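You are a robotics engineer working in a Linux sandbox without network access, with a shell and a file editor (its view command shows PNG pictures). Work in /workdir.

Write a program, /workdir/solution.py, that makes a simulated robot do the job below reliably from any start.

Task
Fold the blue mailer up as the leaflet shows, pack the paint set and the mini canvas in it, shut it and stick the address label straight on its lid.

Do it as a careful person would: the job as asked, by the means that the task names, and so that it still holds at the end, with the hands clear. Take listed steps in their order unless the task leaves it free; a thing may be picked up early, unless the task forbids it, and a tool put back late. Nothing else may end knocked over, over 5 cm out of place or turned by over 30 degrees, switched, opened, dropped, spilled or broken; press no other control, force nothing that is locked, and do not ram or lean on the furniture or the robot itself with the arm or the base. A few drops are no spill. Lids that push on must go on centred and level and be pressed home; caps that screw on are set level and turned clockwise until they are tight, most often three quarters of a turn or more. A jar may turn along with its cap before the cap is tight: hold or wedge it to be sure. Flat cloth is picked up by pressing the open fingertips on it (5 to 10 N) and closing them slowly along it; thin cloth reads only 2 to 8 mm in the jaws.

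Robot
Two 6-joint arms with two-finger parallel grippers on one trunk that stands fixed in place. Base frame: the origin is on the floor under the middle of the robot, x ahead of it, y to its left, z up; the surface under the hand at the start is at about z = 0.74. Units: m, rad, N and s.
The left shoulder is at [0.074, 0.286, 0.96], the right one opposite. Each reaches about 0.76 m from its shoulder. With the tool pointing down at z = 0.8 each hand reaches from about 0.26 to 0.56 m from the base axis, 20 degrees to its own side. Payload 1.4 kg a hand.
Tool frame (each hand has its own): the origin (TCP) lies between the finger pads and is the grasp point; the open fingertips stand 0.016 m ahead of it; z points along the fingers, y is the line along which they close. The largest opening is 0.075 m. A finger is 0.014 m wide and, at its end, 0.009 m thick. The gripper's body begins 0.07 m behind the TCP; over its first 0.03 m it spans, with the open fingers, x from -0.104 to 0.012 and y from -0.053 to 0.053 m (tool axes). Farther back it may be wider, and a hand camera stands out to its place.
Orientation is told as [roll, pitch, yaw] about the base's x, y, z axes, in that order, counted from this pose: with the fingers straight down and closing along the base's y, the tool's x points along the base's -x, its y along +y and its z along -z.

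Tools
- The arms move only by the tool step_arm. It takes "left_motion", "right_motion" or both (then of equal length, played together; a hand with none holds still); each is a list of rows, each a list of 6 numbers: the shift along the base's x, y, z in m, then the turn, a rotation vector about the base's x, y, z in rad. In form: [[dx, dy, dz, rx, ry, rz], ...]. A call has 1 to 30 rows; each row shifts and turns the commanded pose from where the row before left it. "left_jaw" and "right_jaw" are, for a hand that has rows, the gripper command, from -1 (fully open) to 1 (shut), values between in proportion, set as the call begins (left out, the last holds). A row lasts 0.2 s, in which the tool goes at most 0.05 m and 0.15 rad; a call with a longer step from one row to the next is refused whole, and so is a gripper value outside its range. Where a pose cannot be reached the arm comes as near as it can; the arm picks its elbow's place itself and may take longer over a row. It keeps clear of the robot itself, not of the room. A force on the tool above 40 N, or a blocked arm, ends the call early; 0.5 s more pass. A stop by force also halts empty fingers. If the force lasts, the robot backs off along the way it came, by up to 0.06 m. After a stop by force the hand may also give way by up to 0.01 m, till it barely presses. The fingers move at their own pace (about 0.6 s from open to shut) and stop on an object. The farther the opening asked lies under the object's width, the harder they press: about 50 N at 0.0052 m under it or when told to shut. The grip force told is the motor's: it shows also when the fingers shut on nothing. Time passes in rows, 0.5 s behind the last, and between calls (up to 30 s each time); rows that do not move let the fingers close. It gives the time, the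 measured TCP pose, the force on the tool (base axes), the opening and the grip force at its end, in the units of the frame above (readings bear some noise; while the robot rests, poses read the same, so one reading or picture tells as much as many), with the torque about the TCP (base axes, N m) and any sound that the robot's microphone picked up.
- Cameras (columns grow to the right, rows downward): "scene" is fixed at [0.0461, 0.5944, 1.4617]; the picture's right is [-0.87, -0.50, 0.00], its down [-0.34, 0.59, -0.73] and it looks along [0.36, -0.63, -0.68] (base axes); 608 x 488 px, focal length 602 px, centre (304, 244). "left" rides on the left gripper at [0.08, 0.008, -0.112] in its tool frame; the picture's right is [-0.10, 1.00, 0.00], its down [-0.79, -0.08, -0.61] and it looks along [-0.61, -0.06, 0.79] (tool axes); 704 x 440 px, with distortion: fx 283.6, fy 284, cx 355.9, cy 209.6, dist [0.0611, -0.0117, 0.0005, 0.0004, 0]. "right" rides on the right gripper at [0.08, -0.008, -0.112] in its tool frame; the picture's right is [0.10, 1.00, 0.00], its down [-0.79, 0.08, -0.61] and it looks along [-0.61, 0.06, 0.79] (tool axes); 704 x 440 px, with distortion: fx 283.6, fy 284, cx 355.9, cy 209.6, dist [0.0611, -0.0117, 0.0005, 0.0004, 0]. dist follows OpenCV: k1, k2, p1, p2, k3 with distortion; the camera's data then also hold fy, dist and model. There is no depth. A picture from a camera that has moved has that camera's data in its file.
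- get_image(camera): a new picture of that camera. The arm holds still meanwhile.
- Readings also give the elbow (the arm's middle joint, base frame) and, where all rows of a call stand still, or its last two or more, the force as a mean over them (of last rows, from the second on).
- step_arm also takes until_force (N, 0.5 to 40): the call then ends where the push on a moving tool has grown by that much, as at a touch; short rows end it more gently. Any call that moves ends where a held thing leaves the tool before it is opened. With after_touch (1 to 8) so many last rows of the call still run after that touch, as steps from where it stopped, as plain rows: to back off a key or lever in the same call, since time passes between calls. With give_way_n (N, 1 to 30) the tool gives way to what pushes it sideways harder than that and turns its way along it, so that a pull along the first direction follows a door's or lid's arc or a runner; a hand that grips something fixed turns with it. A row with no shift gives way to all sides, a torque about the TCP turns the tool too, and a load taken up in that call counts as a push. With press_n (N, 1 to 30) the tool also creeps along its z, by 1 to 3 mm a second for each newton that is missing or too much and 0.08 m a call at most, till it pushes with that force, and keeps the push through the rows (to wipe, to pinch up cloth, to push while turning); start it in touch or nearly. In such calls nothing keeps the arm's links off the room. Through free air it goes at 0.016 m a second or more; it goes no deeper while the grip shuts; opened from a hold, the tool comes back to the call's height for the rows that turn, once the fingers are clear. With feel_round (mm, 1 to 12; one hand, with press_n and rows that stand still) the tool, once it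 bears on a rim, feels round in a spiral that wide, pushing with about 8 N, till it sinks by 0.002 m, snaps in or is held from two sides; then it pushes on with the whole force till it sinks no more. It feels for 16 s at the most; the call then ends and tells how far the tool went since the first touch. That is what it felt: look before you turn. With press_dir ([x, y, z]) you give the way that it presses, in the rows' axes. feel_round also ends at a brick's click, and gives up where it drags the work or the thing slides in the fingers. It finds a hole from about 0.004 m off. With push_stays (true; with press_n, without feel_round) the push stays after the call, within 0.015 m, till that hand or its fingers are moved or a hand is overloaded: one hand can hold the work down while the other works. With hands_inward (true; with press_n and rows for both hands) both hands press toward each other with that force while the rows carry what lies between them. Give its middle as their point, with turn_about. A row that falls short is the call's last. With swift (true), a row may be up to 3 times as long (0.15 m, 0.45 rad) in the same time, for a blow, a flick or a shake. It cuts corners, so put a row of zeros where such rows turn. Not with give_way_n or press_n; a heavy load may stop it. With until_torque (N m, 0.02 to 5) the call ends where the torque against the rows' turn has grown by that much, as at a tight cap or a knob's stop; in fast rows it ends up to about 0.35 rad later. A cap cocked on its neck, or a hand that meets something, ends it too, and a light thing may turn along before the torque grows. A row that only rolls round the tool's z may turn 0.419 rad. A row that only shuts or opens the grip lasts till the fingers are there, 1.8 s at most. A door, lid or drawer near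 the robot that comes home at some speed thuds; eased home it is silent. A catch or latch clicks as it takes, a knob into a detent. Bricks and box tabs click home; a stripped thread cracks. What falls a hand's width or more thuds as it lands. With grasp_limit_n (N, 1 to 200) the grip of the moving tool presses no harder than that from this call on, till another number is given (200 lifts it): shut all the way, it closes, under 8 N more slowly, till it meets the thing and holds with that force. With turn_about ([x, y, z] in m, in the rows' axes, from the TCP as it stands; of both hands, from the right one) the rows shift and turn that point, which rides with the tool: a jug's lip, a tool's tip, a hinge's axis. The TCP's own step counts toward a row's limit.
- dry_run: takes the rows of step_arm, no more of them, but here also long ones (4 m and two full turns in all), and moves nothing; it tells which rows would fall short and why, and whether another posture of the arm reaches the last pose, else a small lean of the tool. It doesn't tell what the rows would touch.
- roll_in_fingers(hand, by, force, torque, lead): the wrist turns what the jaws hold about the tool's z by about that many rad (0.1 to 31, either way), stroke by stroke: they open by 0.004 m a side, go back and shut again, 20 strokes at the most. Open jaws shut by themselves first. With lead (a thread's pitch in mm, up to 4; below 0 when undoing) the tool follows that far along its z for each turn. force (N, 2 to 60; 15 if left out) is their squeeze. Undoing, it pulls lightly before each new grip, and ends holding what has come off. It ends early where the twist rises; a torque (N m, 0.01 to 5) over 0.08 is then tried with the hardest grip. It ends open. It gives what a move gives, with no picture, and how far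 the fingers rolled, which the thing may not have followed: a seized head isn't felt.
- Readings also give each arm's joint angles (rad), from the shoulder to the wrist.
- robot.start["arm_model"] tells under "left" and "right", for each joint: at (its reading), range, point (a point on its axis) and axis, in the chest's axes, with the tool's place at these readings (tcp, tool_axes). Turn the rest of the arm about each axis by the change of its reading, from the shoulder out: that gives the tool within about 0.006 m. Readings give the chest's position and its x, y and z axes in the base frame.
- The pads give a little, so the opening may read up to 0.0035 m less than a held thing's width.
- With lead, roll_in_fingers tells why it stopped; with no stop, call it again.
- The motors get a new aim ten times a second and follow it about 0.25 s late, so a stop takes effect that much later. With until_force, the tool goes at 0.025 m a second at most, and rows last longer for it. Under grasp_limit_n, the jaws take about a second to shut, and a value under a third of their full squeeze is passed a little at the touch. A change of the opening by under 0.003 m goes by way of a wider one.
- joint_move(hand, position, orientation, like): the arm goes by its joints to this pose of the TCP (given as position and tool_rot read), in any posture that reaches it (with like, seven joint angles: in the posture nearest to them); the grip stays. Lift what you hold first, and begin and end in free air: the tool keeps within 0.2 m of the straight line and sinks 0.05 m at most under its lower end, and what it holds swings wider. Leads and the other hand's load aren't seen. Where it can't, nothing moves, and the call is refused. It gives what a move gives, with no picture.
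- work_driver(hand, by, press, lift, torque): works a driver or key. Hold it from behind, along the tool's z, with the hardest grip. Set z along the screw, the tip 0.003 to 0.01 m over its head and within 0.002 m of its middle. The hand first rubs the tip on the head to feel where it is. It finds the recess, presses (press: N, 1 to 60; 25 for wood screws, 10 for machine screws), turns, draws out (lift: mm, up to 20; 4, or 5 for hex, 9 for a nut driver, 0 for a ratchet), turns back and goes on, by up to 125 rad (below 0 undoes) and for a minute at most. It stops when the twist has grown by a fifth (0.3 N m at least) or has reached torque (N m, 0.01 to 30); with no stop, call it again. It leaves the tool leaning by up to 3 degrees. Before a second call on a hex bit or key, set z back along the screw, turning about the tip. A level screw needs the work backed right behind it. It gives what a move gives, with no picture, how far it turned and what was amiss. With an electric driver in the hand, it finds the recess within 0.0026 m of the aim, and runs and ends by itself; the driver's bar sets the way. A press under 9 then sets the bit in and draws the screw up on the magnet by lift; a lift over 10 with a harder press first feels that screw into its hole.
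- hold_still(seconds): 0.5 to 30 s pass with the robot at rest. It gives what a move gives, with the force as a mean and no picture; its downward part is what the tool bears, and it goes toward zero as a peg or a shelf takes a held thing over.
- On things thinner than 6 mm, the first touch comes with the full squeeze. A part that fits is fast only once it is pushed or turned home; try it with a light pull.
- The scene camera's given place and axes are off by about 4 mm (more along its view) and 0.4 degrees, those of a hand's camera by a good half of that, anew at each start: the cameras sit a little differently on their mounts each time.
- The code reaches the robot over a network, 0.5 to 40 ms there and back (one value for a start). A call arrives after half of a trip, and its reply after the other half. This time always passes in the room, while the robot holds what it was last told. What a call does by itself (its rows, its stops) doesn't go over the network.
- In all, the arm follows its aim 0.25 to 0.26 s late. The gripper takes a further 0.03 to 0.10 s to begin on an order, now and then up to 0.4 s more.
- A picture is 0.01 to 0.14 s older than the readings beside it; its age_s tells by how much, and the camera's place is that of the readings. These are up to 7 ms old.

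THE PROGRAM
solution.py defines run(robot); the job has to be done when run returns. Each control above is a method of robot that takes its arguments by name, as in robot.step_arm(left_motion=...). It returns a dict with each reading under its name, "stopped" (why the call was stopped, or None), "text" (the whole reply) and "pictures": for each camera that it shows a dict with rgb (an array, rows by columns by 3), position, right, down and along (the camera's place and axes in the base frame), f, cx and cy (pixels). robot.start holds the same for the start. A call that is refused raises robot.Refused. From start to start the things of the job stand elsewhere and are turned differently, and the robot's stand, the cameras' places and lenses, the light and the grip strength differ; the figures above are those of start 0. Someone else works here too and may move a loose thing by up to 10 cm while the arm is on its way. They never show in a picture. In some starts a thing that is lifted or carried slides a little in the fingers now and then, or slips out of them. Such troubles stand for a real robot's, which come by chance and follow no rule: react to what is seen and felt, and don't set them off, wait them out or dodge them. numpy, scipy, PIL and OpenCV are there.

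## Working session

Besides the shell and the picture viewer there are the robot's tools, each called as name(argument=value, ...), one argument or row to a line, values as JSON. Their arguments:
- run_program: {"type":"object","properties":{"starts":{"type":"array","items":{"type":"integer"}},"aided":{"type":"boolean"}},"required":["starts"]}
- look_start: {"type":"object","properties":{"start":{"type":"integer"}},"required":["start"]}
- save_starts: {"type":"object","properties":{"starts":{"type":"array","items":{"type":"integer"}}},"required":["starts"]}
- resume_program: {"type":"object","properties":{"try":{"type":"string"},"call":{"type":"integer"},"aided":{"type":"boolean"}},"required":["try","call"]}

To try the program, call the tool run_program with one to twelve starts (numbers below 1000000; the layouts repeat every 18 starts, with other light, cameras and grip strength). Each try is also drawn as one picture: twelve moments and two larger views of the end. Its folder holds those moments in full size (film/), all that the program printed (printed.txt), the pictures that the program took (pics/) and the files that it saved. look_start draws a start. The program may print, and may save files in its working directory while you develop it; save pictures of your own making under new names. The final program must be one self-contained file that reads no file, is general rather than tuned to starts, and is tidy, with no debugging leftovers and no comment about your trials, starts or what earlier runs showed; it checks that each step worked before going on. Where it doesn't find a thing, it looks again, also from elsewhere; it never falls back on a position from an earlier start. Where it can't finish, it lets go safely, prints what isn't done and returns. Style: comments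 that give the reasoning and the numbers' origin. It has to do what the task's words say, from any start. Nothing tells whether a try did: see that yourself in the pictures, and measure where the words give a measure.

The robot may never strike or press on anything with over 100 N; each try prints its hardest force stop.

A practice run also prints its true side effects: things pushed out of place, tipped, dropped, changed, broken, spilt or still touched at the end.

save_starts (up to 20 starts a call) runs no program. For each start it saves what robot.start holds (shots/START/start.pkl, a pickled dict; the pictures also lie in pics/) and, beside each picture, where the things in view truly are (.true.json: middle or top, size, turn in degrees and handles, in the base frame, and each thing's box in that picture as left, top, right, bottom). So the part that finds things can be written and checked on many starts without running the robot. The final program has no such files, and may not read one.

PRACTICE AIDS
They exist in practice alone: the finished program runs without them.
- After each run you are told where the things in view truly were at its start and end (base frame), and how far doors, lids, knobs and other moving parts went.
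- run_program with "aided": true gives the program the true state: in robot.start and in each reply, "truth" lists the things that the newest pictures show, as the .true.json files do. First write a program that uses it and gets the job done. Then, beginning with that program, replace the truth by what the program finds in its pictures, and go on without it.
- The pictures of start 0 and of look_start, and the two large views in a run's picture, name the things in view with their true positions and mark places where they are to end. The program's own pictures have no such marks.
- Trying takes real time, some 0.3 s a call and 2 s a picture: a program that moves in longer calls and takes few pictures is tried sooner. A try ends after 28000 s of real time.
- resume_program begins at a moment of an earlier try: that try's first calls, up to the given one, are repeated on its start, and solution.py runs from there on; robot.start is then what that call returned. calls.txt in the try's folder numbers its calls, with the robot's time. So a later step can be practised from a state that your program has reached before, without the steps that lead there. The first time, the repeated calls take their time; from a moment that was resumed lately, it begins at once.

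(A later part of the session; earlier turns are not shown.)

```bash
cd /workdir; wc -l src/*.py x.py e49.py; cat src/fold.py
```

```text
   213 src/arm.py
   282 src/bench.py
   146 src/blank.py
    46 src/dev.py
   543 src/fold.py
    92 src/hand.py
   184 src/kin.py
   136 src/mailer.py
   249 src/pack.py
   267 src/plan.py
    80 src/see.py
   106 src/survey.py
    92 src/things.py
    74 x.py
    22 e49.py
  2532 total


def straddle(crease, inner, lean, width, flip):
    """The hand with its jaws across a crease: the inner pad's tip at (outward, up), leaning inward by lean degrees."""
    R = rot(-math.radians(lean) * EY)
    return crease @ tool(np.array([inner[0], 0, inner[1]]) + R[:, 0] * width / 2, -R[:, 2], flip * R[:, 0])


def standing(crease, at, lean, width, flip, above=0.0):
    """The same with the inner finger standing on the card; as it leans it rolls onto its tip's far corner."""
    turn, thick = math.radians(lean), 0.0076
    inner = (at - thick * (1 - math.cos(turn)), CARD / 2 + above + thick * max(0, math.sin(turn)))
    return straddle(crease, inner, lean, width, flip)


APPROACH = np.array([pose([0, 0, -d]) for d in (0.008, 0.02, 0.04, 0.06)])
SLANTS = [(0, 0)] + list(itertools.product(range(0, 360, 30), (12, 24, 35)))


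def floor_holds(m, states, spots, slants=SLANTS, facings=range(0, 360, 45), graze=0.0):
    """Ways to hold the mailer down with shut fingertips, clear of the panels in all these states."""
    keys = list(itertools.product(spots, slants, facings))
    return clear_holds(m, states, keys, [m.touching(*spot, m.leaning(*slant, facing), 1) for spot, slant, facing in keys], 0.1, graze)


def wall_holds(m, states, side, places, slants, facings=range(0, 360, 45)):
    """The same on top of a locked side wall."""
    keys = list(itertools.product(places, slants, facings))
    return clear_holds(m, states, keys, [standing_on(m.at("floor", side * 85, v, HEIGHT), m.leaning(*slant, facing))
                                         for v, slant, facing in keys], 0.04)


def rim_holds(m, states, places):
    """The same on the outer edge of either side wall, clear of the lid as it comes down between them."""
    keys = [((side, v), (90 - side * (90 + turn), lean), facing) for side, v, turn, lean, facing
            in itertools.product((1, -1), places, (-35, 0, 35), (15, 28), range(0, 360, 45))]
    return clear_holds(m, states, keys, [with_tip(m.at("floor", side * 89, v, HEIGHT), m.leaning(*slant, facing))
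                                         for (side, v), slant, facing in keys], 0.05, 0.002)


def standing_on(point, axes):
    """The tool pose with the lowest part of the shut fingertips on a point."""
    corners = (FINGER_EDGES[:4] - TIP * EZ) @ axes.T
    weights = np.exp(-corners[:, 2] / 0.001)
    return with_tip(point - np.r_[weights @ corners[:, :2] / weights.sum(), corners[:, 2].min()], axes)


def clear_holds(m, states, keys, poses, approach, graze=0.0):
    poses = np.array(poses)
    above = poses @ pose([0, 0, -approach])
    gap = np.min([state.gap(placed(poses, upper(SHUT_HAND, 0.012))) + graze for state in states]
                 + [m.gap(placed(poses @ pose([0, 0, -d]), SHUT_HAND)) for d in np.linspace(0.3, 1, 3) * approach], 0)
    return [Way([A, T], SHUT_HAND, key, key[1][1] * 1e-4 + max(0, 0.009 - g), presses=True)
            for A, T, key, g in zip(above, poses, keys, gap) if g > 0.005]


class Crease(Step):
    """Folds a flap of the flat blank with one hand.

    One finger holds the card down at the crease, the other takes the flap's cut edge by friction, and the hand
    rocks. Each stroke leaves the flap steeper, until the edge slides up the pad and the jaws shut on the flap.
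    """
    ROCK = 42   # less gains too little a stroke against the card's spring-back

    def __init__(self, flap, length, places, goal=None, enough=57):
        self.flap, self.length, self.places, self.goal, self.enough = flap, length / 1000, places, goal, enough
        self.name = f"crease the {flap if isinstance(flap, str) else flap[0]} flap"
        self.end = ("inner", flap[1]) if flap[0] == "top" else flap

    def done(self, m, tries):
        return m.slope(self.end) > (83 if self.goal and tries < 3 else self.enough)

    def states(self, m):
        return [m, m.folded({self.flap: 90})]

    def ways(self, m):
        ways = []
        for along, flip in itertools.product(self.places, (1, -1)):
            C = m.crease(self.flap, along)
            poses = [standing(C, -0.01, 0, 0.075, flip, 0.075), standing(C, -0.004, 0, 0.075, flip),
                     standing(C, -0.004, self.ROCK, 0.075, flip), standing(C, -0.004, self.ROCK, 0, flip),
                     standing(C, -0.004, 0, 0, flip)]
            if self.goal:
                poses += [standing(C, -0.048, 47, 0.05, flip), standing(C, -0.048, 0, 0.075, flip)]
            balls = [placed(T, upper(OPEN_HAND if k < 3 else SHUT_HAND, 0.03)) for k, T in enumerate(poses)]
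            if m.gap(np.vstack(balls), [self.flap, self.end]) > 0.006:
                ways.append(Way(poses, OPEN_HAND, (along, flip)))
        self.support = [1000 * apply(m.crease(self.flap, along), [out, 0, 0])[:2]
                        for along in self.places for out in (-0.015, 0.02)]
        return ways

    def run(self, bench, arm, way, *_):
        station, idle = bench.mailer.T, 0
        # On the flat card the outer finger must reach down to the table, 3 mm under the inner one.
        dip = -3.5
        bench.travel(arm, station @ way.poses[0], 0.075)
        while (rest := bench.mailer.slope(self.end)) <= self.enough:
            before = bench.mailer.crease(self.flap, way.how[0])
            self.stroke(bench, arm, *way.how, dip if rest < 8 else 0)
            bench.look(arm)
            if bench.mailer.slope(self.end) < rest + 3:
                idle += 1
                # If the card has slid, the inner finger didn't hold it; if not, the outer one passed over its edge.
                dip += 2.5 if (inv(before) @ bench.mailer.crease(self.flap, way.how[0]))[0, 3] < -0.005 else -2
            if idle > 2 or np.linalg.norm((bench.mailer.T - station)[:3, 3]) > 0.035:
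                raise Trouble("a flap doesn't stay up")
        if self.goal:
            self.fold_over(bench, arm, *way.how)
        bench.rig.move({arm: shifted(arm.aim, 0.075 * EZ)}, speed=0.15)
        if self.goal:
            bench.look(arm)

    def stroke(self, bench, arm, along, flip, lean):
        rig, rest = bench.rig, bench.mailer.slope(self.end)
        C, excess = Mailer(bench.mailer.T).crease(self.flap, along), 0

        def aim(lean, width, force=0, above=0.0, at=-0.004, rise=0.0):
            T = standing(C, at, lean, width, flip, above) @ pose([0, 0, -rise])
            return arm.loaded(T, -(force and force - excess) * EZ, apply(C, [at - 0.004, 0, CARD / 2]) if lean >= 0 else None)

        def rise(width):
            """A stiff flap's edge may stick on the pad as the jaws close, so the hand rises with it."""
            height = math.sqrt(max(0, self.length ** 2 - width ** 2)) - self.length * math.sin(math.radians(rest))
            return max(0, height) if steep and self.end == self.flap else 0

        def rock(width, force, rise=0.0):
            rig.move({arm: [aim(lean, width - 0.00012 * lean * (width > 0.01), force, rise=rise)
                            for lean in np.linspace(0, self.ROCK, 6)]}, speed=0.06, again=1)

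        # Under 33 degrees, the friction angle of pad and card, the edge can't slide up the pad.
        steep = rest > 34
        width = self.length * math.cos(math.radians(rest)) + 0.004
        wide = min(0.075, width + 0.012)
        at = -0.004 - (wide - width) / 2
        rig.move({arm: aim(lean, wide, 0, 0.008, at)}, speed=0.15, jaws={arm: wide})
        rig.settle(arm)
        rig.move({arm: [aim(lean, wide, 0, -0.002, at), aim(lean, wide, 14, 0, at)]}, speed=0.08)
        # An error in height shows as one in force; about 4 N of the reading are the joints' friction.
        excess = np.clip(arm.force[2] - 18, -4, 6)
        for _ in range(6):
            ask, before = min(width, arm.opening) - 0.012, arm.opening
            middle = (width + ask) / 2 if steep else width
            rig.play({arm: [aim(lean, middle, 14 if steep else 16, rise=rise(middle))] * 2}, {arm: ask},
                     again=2, grasp_limit_n=16 if steep else 11)
            width = min(width + 0.004, arm.opening)
            if width < 0.7 * self.length or (arm.opening > before - 0.003 and arm.squeeze > 7):
                break
        if width < 0.7 * self.length and rest > 15:
            for width in np.linspace(width, 0, 4)[1:]:
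                rig.play({arm: [aim(0, max(width, CARD), 10, at=-0.004 if width else -0.002, rise=rise(width))] * 2},
                         {arm: width}, again=2, grasp_limit_n=25)
            high = max(0, rise(0) - 0.004)
            rock(CARD, 10 if high else 14, high)
            rig.move({arm: [aim(20, CARD, 8, rise=high), aim(0, CARD, 2, rise=high)]}, speed=0.1)
            rig.play({arm: [aim(0, 0.075, 0, high + above, -0.0375) for above in (0.002, 0.008, 0.008)]}, {arm: 0.075})
        elif width < 0.7 * self.length:
            rig.move({arm: [aim(0, width, 0, 0.008)] * 3}, jaws={arm: 0.075})
        else:
            rock(width, 19)
            rig.play({arm: [aim(self.ROCK, (arm.opening + 0.075) / 2, 10)] + [aim(self.ROCK, 0.075, 5)] * 2},
                     {arm: 0.075})
            rig.move({arm: [aim(self.ROCK, 0.075, 0, 0.004), aim(self.ROCK / 2, 0.075, 0, 0.006),
                            aim(0, 0.075, 0, 0.008)]}, speed=0.1)

    def fold_over(self, bench, arm, along, flip):
        """The inner finger holds the card down farther in, and the outer one pushes the flap over toward it."""
        rig, C = bench.rig, bench.mailer.crease(self.flap, along)
        rest = math.radians(bench.mailer.angles[self.flap])
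        at = -min(0.052, 0.07 - self.length * math.cos(rest))
        lever, excess = 0.7 * self.length, 0
        span = np.ptp(PANELS[self.flap][3] @ np.abs(PANELS[self.flap][2][1::-1]))

        def push(angle, least=0):
            """The outer fingertip on the flap; the inner one keeps pressing with 11 N besides."""
            turn = math.radians(angle)
            normal = np.array([-math.sin(turn), math.cos(turn)])
            tip = lever * np.array([math.cos(turn), math.sin(turn)]) - CARD / 2 * normal
            # At the last the inner finger makes way for the flap's edge.
            inner = at - 0.0007 * max(0, angle - 136)
            hinge = np.array([inner - 0.0076, CARD / 2])
            chord = tip - hinge
            width = np.linalg.norm(chord) - 0.0076
            T = standing(C, inner, math.degrees(math.atan2(chord[1], chord[0])), width, flip)
            down = max(0, -normal[1]) * crease_moment(span, angle) / lever
            force = max(17, min(11 + down, 21), least)
            x, z = hinge + chord * min(1, (down + max(0, least - 21)) / force)
            rig.move({arm: arm.loaded(T, (excess - force) * EZ, apply(C, [x, 0, z]))}, speed=0.08,
                     jaws=None if least else {arm: width}, again=2, grasp_limit_n=40)
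            return arm.force[2] - 3 - force

        rig.move({arm: [standing(C, at, 0, 0.075, flip, 0.008), standing(C, at, 0, 0.075, flip, -0.002),
                        arm.loaded(standing(C, at, 0, 0.075, flip), -14 * EZ)]}, speed=0.08, jaws={arm: 0.075})
        excess = np.clip(arm.force[2] - 18, -4, 6)
        for angle in np.arange(self.goal, 80, -10)[::-1]:
            excess = np.clip(excess + 0.6 * push(angle), -8, 12)
        if self.flap == "front":
            push(self.goal, 27)   # its ears now rub on the side walls
        rig.wait(10)
        debug_look(bench, arm, 'held', excess)
        for angle in (self.goal - 20, 120, 100):
            push(angle)
        rig.move({arm: standing(C, at, 5, 0.075, flip, 0.005)}, speed=0.1, jaws={arm: 0.075})


class BackWall(Step):
    """Lifts the lid by its flap, takes hold of the lid itself and pushes the back wall over with it."""
    name = "fold the back wall"
    support = [(0, 0), (0, 49), (0, -30)]
    LIFT = [(0, 90), (20, 68), (40, 46), (60, 24), (80, 0)]                # back wall, tuck flap
    PUSH = np.array([(80, 0), (92, -20), (105, -40), (120, -68), (138, -98), (150, -112), (170, -128)])   # back wall, lid
    FREE, GOAL = 134, 166   # from the first on, pressing straight down will do, and the other hand makes way

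    def done(self, m, tries):
        return m.angles["back"] > 62

    def pushed(self, m, angle):
        return m.folded({"back": angle, "lid": np.interp(angle, *self.PUSH.T), "tuck": 0})

    def states(self, m):
        return [m.folded({"back": b, "lid": 0, "tuck": t}) for b, t in self.LIFT] + [
            self.pushed(m, 110), self.pushed(m, self.FREE + 6), m.folded({"back": 76, "lid": -48, "tuck": 15})]

    def holds(self, m):
        # Only a slot is left between the two walls, so the fingers stand with their thin way across it.
        slants = [(math.degrees(math.atan2(v, u)), math.hypot(u, v)) for u in (-20, -10, 0, 10, 20) for v in (0, -4)]
        return floor_holds(m, self.states(m), [("floor", u, v) for u in (-45, -25, 0, 25, 45) for v in (-13, -18)], slants,
                           (0, 180), 0.003)

    def ways(self, m):
        ways = []
        for u, flip, tilt in itertools.product((-25, 25), (1, -1), (0, -20, 20)):
            first = m.grasping("tuck", u, 210, flip, tilt)
            lift = [m.folded({"back": b, "lid": 0, "tuck": t}).grasping("tuck", u, 210, flip, tilt) for b, t in self.LIFT]
            push = [self.on_lid(m, b, u, 182, flip, tilt, bias) for b, bias in ((80, 22), (110, 0), (140, 0), (self.GOAL, 0))]
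            last = self.released(m, u, 182, flip, tilt)
            poses = [shifted(first, -0.06 * first[:3, 2]), first] + lift + push + [shifted(last, -0.085 * last[:3, 2])]
            if self.pushed(m, 110).gap(placed(push[1], AJAR_HAND), ["lid", "tuck"]) > 0.004:
                ways.append(Way(poses, AJAR_HAND, (u, flip, tilt), abs(tilt) * 1e-4, shared=slice(-2)))
        return ways

    def released(self, m, u, v, flip, tilt):
        return m.folded({"back": 93, "lid": -56}).grasping("lid", u, v, flip, tilt)

    def on_lid(self, m, angle, u, v, flip, tilt, bias=0):
        """The grasp on the lid; bias turns the hand so that it bends the lid backward."""
        m = self.pushed(m, angle)
        return turn_about(m.at("lid", 0, v + 10), m.way("lid", -1, 0, 0), math.radians(bias)) @ m.grasping(
            "lid", u, v, flip, tilt)

    def run(self, bench, arm, way, holder, hold):
        rig, m = bench.rig, bench.mailer
        u, *how = way.how
        bench.press(holder, hold, 16)
        bench.travel(arm, m.T @ way.poses[0], 0.03)
        rig.move({arm: m.T @ way.poses[1]}, speed=0.1)
        rig.grip({arm: 0}, grasp_limit_n=200)
        rig.move({arm: [m.folded({"back": b, "lid": 0, "tuck": t}).grasping("tuck", u, 210, *how)
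                        for b, t in self.LIFT]}, speed=0.1)
        rig.grip({arm: 0.008})
        rig.move({arm: self.on_lid(m, 80, u, 182, *how)}, speed=0.06)
        rig.grip({arm: 0})
        wall = 0.0592

        def tips():
            return apply(inv(m.crease("back")), tip_of(arm.now()))[[0, 2]]

        depth = np.linalg.norm(tips()) - wall + 0.001
        v = 108.2 + 1000 * depth

        def wall_angle():
            bend = math.acos(np.clip((tips() @ tips() - wall ** 2 - depth ** 2) / (2 * wall * depth), -1, 1))
            return math.degrees(math.atan2(*tips()[::-1]) + math.atan2(depth * math.sin(bend), wall + depth * math.cos(bend)))

        def sunk(angle):
            """The wall's angle by the fingertips' height alone; the lid gives by 3 degrees between the pads."""
            slope = math.radians(self.pushed(m, angle).slope("lid") - 3)
            return 180 - math.degrees(math.asin(np.clip((tips()[1] - depth * math.sin(slope)) / wall, 0, 1)))

        def aim(angle, bias=0, straight_down=False):
            """With the load that the two creases put on the hand."""
            now = self.pushed(m, angle)
            twist = crease_moment(0.157, -now.angles["lid"])
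            normal = now.way("back", 0, 0, 1)
            push = (crease_moment(0.17, angle) + twist) / wall * (EZ / normal[2] if straight_down else normal)
            return arm.loaded(self.on_lid(m, angle, u, v, *how, bias), 0.65 * push, now.at("lid", u, 108.2),
                              0.7 * twist * now.way("lid", -1, 0, 0))

        # Wall and lid are in line and could give either way: pull them taut and bend the lid back first.
        taut = -0.004 * self.on_lid(m, 80, u, v, *how)[:3, 2]
        rig.move({arm: [shifted(self.on_lid(m, 80, u, v, *how, bias), taut) for bias in (0, 22)]}, speed=0.08)
        angle = 122
        rig.move({arm: [aim(92, 18), aim(105, 10), aim(angle, 3)]}, speed=0.06)
        for _ in range(4):
            if wall_angle() < self.FREE - 2:
                angle = min(angle + 0.9 * (self.FREE - wall_angle()), 150)
                rig.move({arm: [aim(angle)] * 2}, speed=0.06)
        rig.move({arm: aim(self.FREE + 2, straight_down=True)}, speed=0.06)
        debug_look(bench, arm, "free", angle, wall_angle(), sunk(self.FREE + 2))
        bench.let_go(holder)
        angle = self.GOAL - 6
        rig.move({arm: [aim(a, straight_down=True) for a in np.linspace(self.FREE + 8, angle, 3)]}, speed=0.06)
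        for _ in range(4):
            if sunk(angle) < self.GOAL - 2 and arm.force[2] < 28:
                angle = min(angle + self.GOAL - sunk(angle), angle + 8, 180)
                rig.move({arm: [aim(angle, straight_down=True)] * 2}, speed=0.06)
        rig.wait(10)
        debug_look(bench, arm, "back", angle, wall_angle(), sunk(angle))
        rig.move({arm: [self.on_lid(m, angle, u, v, *how) for angle in (150, 130, 110)]
                  + [self.released(m, u, v, *how)]}, speed=0.08)
        rig.grip({arm: 0.02})
        rig.move({arm: shifted(arm.aim, -0.085 * arm.aim[:3, 2])}, speed=0.15)
        bench.look(arm)


def side_holds(m, states, side):
    """Holds at the far end from the side that is being worked on."""
    slants = [(0, 0)] + [(90 + side * (90 + turn), lean) for turn in (-50, 0, 50) for lean in (14, 26)]
    if m.angles["outer", -side] < 8:
        return floor_holds(m, states, [(("outer", -side), -side * 118, 0)], slants)
    if m.locked(-side):
        return wall_holds(m, states, -side, (-15, 15), slants)
    return floor_holds(m, states, [("floor", -side * 45, -5)], slants)


class Ear(Step):
    """Pinches an ear from above and turns it round its upright crease, so that its wall bears no load."""
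    OUT, UP, GOAL, LET_GO = 31, 29, 136, 80   # mm from the ear's crease and from its wall's; degrees

    def __init__(self, wall, side):
        self.wall, self.ear, self.side, self.name = wall, (wall + " ear", side), side, f"turn a {wall} ear in"
        self.upward = np.array([0, 1 if wall == "back" else -1, 0])

    def done(self, m, tries):
        return m.angles[self.ear] > 62

    def pinching(self, m, angle, flip, tilt):
        # An ear that is turned in would strike the floor if its wall leaned inward.
        F = m.folded({self.ear: angle, self.wall: min(m.angles[self.wall], max(89, 120 - angle))}).frame(self.ear)
        tip = apply(F, (self.side * (85 + self.OUT) * EX + (49 + self.UP) * self.upward + 1.5 * EZ) / 1000)
        lean = math.radians(tilt)
        return tool(tip, -F[:3, :3] @ (math.cos(lean) * self.upward + math.sin(lean) * self.side * EX), flip * F[:3, 2])

    def holds(self, m):
        return side_holds(m, [m], self.side)

    def ways(self, m):
        ways, rest = [], m.angles[self.ear]
        for ahead, flip, tilt in itertools.product((0, 20, 40), (1, -1), (0, -7, -14, 8, 18)):
            # The open jaws may start ahead of the ear, which saves the wrist some of its turn.
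            first, width = rest + ahead, 0.022 + 0.07 * math.tan(math.radians(ahead))
            poses = np.array([self.pinching(m, angle, flip, tilt) for angle in np.linspace(first, self.GOAL, 5)])
            last = self.pinching(m, self.LET_GO, flip, tilt)
            gap = min(m.gap(placed(poses[0] @ np.r_[[np.eye(4)], APPROACH], hand_shape(min(width, 0.075))), [self.ear]).min(),
                      m.gap(placed(poses, SHUT_HAND), [self.ear]).min() + 0.005)
            if gap > 0.003 and width < 0.085:
                poses = [poses[0] @ pose([0, 0, -0.05]), *poses, last @ pose([0, 0, -0.05])]
                ways.append(Way(poses, AJAR_HAND, (first, width, flip, tilt),
                                max(0, 0.008 - gap) + 1e-4 * abs(tilt) + 5e-5 * ahead))
        return ways

    def run(self, bench, arm, way, holder, hold):
        rig, m = bench.rig, bench.mailer
        first, width, *how = way.how
        bench.press(holder, hold, 14)
        bench.travel(arm, m.T @ way.poses[0], width)
        rig.move({arm: m.T @ way.poses[1]}, speed=0.1)
        rig.grip({arm: 0}, grasp_limit_n=200)
        if not 0.001 < arm.opening < 0.006:
            raise Trouble("the jaws missed the ear")
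        twist = crease_moment(0.054, self.GOAL) * m.crease(self.ear)[:3, 1]
        rig.move({arm: [self.pinching(m, angle, *how) for angle in np.linspace(first, self.GOAL - 15, 6)]
                  + [arm.loaded(self.pinching(m, self.GOAL, *how), np.zeros(3), torque=-twist)]}, speed=0.08)
        rig.wait(8)
        debug_look(bench, arm, 'ear')
        rig.move({arm: [self.pinching(m, angle, *how) for angle in np.linspace(self.GOAL, self.LET_GO, 4)]}, speed=0.08)
        rig.grip({arm: 0.022})
        rig.move({arm: m.T @ way.poses[-1]}, speed=0.15)
        bench.let_go(holder)
        bench.look(arm)


def with_side(m, side, outer, slope):
    """The mailer with an outer wall at one angle and the inner wall at another slope."""
    # The two creases beside the narrow strip on top share the bend.
    top = (slope - outer) / 2
    return m.folded({("outer", side): outer, ("top", side): top, ("inner", side): slope - outer - top})


class OuterWall(Step):
    """Lifts an outer wall off the table by its inner wall, so that a finger gets under it."""
    name = "raise a side wall"
    LIFT = [(0, 80), (20, 88), (40, 98), (60, 110), (82, 122)]   # outer wall, slope of the inner wall

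    def __init__(self, side):
        self.side = side

    def done(self, m, tries):
        return m.angles["outer", self.side] > 25

    def states(self, m):
        return [m, with_side(m, self.side, *self.LIFT[-1])]

    def holds(self, m):
        return side_holds(m, self.states(m), self.side)

    def ways(self, m):
        ways, inner = [], ("inner", self.side)
        for v, flip, tilt in itertools.product((-15, 15), (1, -1), (0, -20, 20)):
            states = [with_side(m, self.side, *at) for at in [(0, 65)] + self.LIFT + [(40, 90)]]
            poses = [state.grasping(inner, self.side * 188, v, flip, tilt) for state in states]
            poses = np.array([poses[0] @ pose([0, 0, -0.05])] + poses + [poses[-1] @ pose([0, 0, -0.05])])
            own = [(part, self.side) for part in ("outer", "top", "inner")]
            gap = min(m.gap(placed(poses, AJAR_HAND), own).min(), m.gap(placed(poses[:2], OPEN_HAND), own).min())
            if gap > 0.006:
                ways.append(Way(poses, AJAR_HAND, (v, flip, tilt), abs(tilt) * 1e-4))
        return ways

    def run(self, bench, arm, way, holder, hold):
        rig, poses = bench.rig, list(bench.mailer.T @ way.poses)
        bench.press(holder, hold, 16)
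        bench.travel(arm, poses[0], 0.075)
        rig.move({arm: poses[1]}, speed=0.1)
        rig.play({arm: [arm.aim] * 8}, {arm: 0}, grasp_limit_n=40)
        rig.move({arm: poses[2:-2]}, speed=0.08)
        rig.move({arm: poses[-2]}, speed=0.1)
        rig.grip({arm: 0.03})
        rig.move({arm: poses[-1]}, speed=0.15)
        bench.let_go(holder)
        bench.look(arm)


class RollOver(Step):
    """One finger tips the inner wall over, the other gets under the outer wall, and the jaws shut on both."""
    name = "roll a side wall over"
    # Outer wall, slope of the inner wall, the wrist's lean outward.
    CLOSE = [(54, 152, 45), (80, 165, 40), (90, 185, 28), (90, 205, 22), (90, 225, 15), (90, 245, 4), (90, 270, -10)]

    def __init__(self, side):
        self.side = side

    def done(self, m, tries):
        return m.locked(self.side)

    def states(self, m):
        return [m, with_side(m, self.side, 90, 180)]

    def holds(self, m):
        return side_holds(m, self.states(m), self.side)

    def jaws(self, m, v, flip, tilt, outer, slope, lean, width=None, reach=None):
        """The hand's pose and opening with one finger so far down the inner wall and the other at the outer wall."""
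        s, reach = self.side, reach or np.interp(slope, (245, 270), (40, 47))
        m = with_side(m, s, outer, slope)
        R = m.crease(("outer", s))[:3, :3] @ rot(math.radians(lean) * EY)
        out, up, face = R[:, 0], R[:, 2], m.way(("inner", s), 0, 0, -1)
        tip = m.at(("inner", s), s * (154.1 + reach), v, 0) + 0.0076 * max(0, out @ face) * face
        if width is None:
            wall = np.array([m.at(("outer", s), s * u, v, 0) - tip for u in np.linspace(100, 148.8, 25)])
            width = (wall @ out)[wall @ up >= min(0, (wall @ up).max())].max()
        return tool(tip + out * width / 2, -rot(math.radians(tilt) * out) @ up, flip * out), width

    def stroke(self, m, *how):
        outer, slope = m.angles["outer", self.side], m.slope(("inner", self.side))
        width = self.jaws(m, *how, outer + 8, 135, 45)[1] + 0.005
        keys = [(outer, min(slope, 135) - 22, 45, width), (outer + 8, 135, 45, width)]
        return [self.jaws(m, *how, *key) for key in keys + [key for key in self.CLOSE if key[0] > outer + 8]]

    def ways(self, m):
        ways = []
        own = [(part, self.side) for part in ("outer", "top", "inner", "front ear", "back ear")]
        for how in itertools.product((-26, -18, 18, 26), (1, -1), (0, -8, 8, -15, 15)):
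            stroke = self.stroke(m, *how)
            poses = [T for T, _ in stroke]
            gap = min(m.gap(placed(T, hand_shape(width)), own) for T, width in stroke)
            if gap > 0.003:
                poses = [poses[0] @ pose([0, 0, -0.03])] + poses + [poses[-1] @ pose([0, 0, -0.06])]
                ways.append(Way(poses, hand_shape(0.045), how, max(0, 0.008 - gap) + 1e-4 * abs(how[2])))
        return ways

    def run(self, bench, arm, way, holder, hold):
        rig, m = bench.rig, bench.mailer
        stroke = self.stroke(m, *way.how)
        bench.press(holder, hold, 16)
        bench.travel(arm, m.T @ way.poses[0], stroke[0][1])
        for T, width in stroke[:-1]:
            rig.move({arm: T}, speed=0.08, jaws={arm: width}, grasp_limit_n=25)
        self.lock(bench, arm, way.how, holder)
        rig.grip({arm: 0.03})
        rig.move({arm: m.T @ way.poses[-1]}, speed=0.1)
        bench.let_go(holder)
        bench.look(arm)

    def lock(self, bench, arm, how, holder):
        rig, clicks, m = bench.rig, bench.rig.clicks, bench.mailer
        out = self.side * m.T[:3, 0]
        debug_look(bench, arm, '245')

        def push(reach, force, lean=-10):
            T, width = self.jaws(m, *how, 90, 270, lean, reach=reach)
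            rig.move({arm: arm.loaded(T, force * out, m.at("floor", self.side * 80, how[0], 60 - reach))}, speed=0.04,
                     jaws={arm: width}, grasp_limit_n=40)
            debug_look(bench, arm, 'push', reach, force, width * 1000)
            return rig.clicks > clicks

        if push(40, 3) or push(40, 11) or push(49, 11) or push(41, 15) or push(50, 6):
            return
        T = self.jaws(m, *how, 90, 270, 0, reach=44)[0]
        rig.move({arm: T}, speed=0.04, jaws={arm: 0.016})
        rig.play({arm: [arm.aim] * 6}, {arm: 0}, grasp_limit_n=40)
        debug_look(bench, arm, 'clamp')
        if rig.clicks > clicks or push(42, 9) or push(50, 7):
            return
        T = self.jaws(m, *how, 90, 270, 0, reach=26)[0]
        rig.move({arm: T}, speed=0.04, jaws={arm: 0.016})
        rig.play({arm: [shifted(T, -d * EZ) for d in np.linspace(0.004, 0.024, 7)]}, {arm: 0}, grasp_limit_n=16)
        debug_look(bench, arm, 'slide')
        if rig.clicks > clicks:
            return
        T = self.jaws(m, *how, 90, 270, 0, reach=42)[0]
        rig.move({arm: T}, speed=0.05, jaws={arm: 0.009})
        m = bench.mailer = with_side(bench.mailer, self.side, 90, 270)
        mine = arm.kin.shape(T, hand_shape(0.011))
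        slants = [(0, 0)] + list(itertools.product(range(0, 360, 30), (15, 30, 45)))
        best = (TIGHT, None)
        for v, slant, facing in itertools.product((-32, -18, 18, 32), slants, range(0, 360, 30)):
            P = standing_on(m.at("floor", self.side * 82.5, v, HEIGHT + 1), m.leaning(*slant, facing))
            if min(holder.room(P), holder.room(P @ pose([0, 0, -0.04]))) > 0.008:
                balls = holder.kin.shape(P, SHUT_HAND)
                gap = min(gap_between(mine, balls) - 0.006, bench.room.gap(balls), m.gap(placed(P, upper(SHUT_HAND, 0.012))), 0.015)
                if gap - slant[1] * 1e-4 > best[0]:
                    best = (gap - slant[1] * 1e-4, P, (v, slant, facing))
        debug('helper', best[0], best[2:])
        if best[1] is not None:
            P = best[1]
            bench.let_go(holder)
            bench.travel(holder, P @ pose([0, 0, -0.04]))
            holder.retreat = [P @ pose([0, 0, -0.04])]
            rig.move({holder: shifted(P, 0.004 * EZ)}, speed=0.05)
            for force in (8, 16, 24):
                rig.move({holder: [holder.loaded(shifted(P, -0.002 * EZ), -force * EZ)] * 3}, speed=0.02)
                debug_look(bench, holder, 'press', force)
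                if rig.clicks > clicks:
                    break
```

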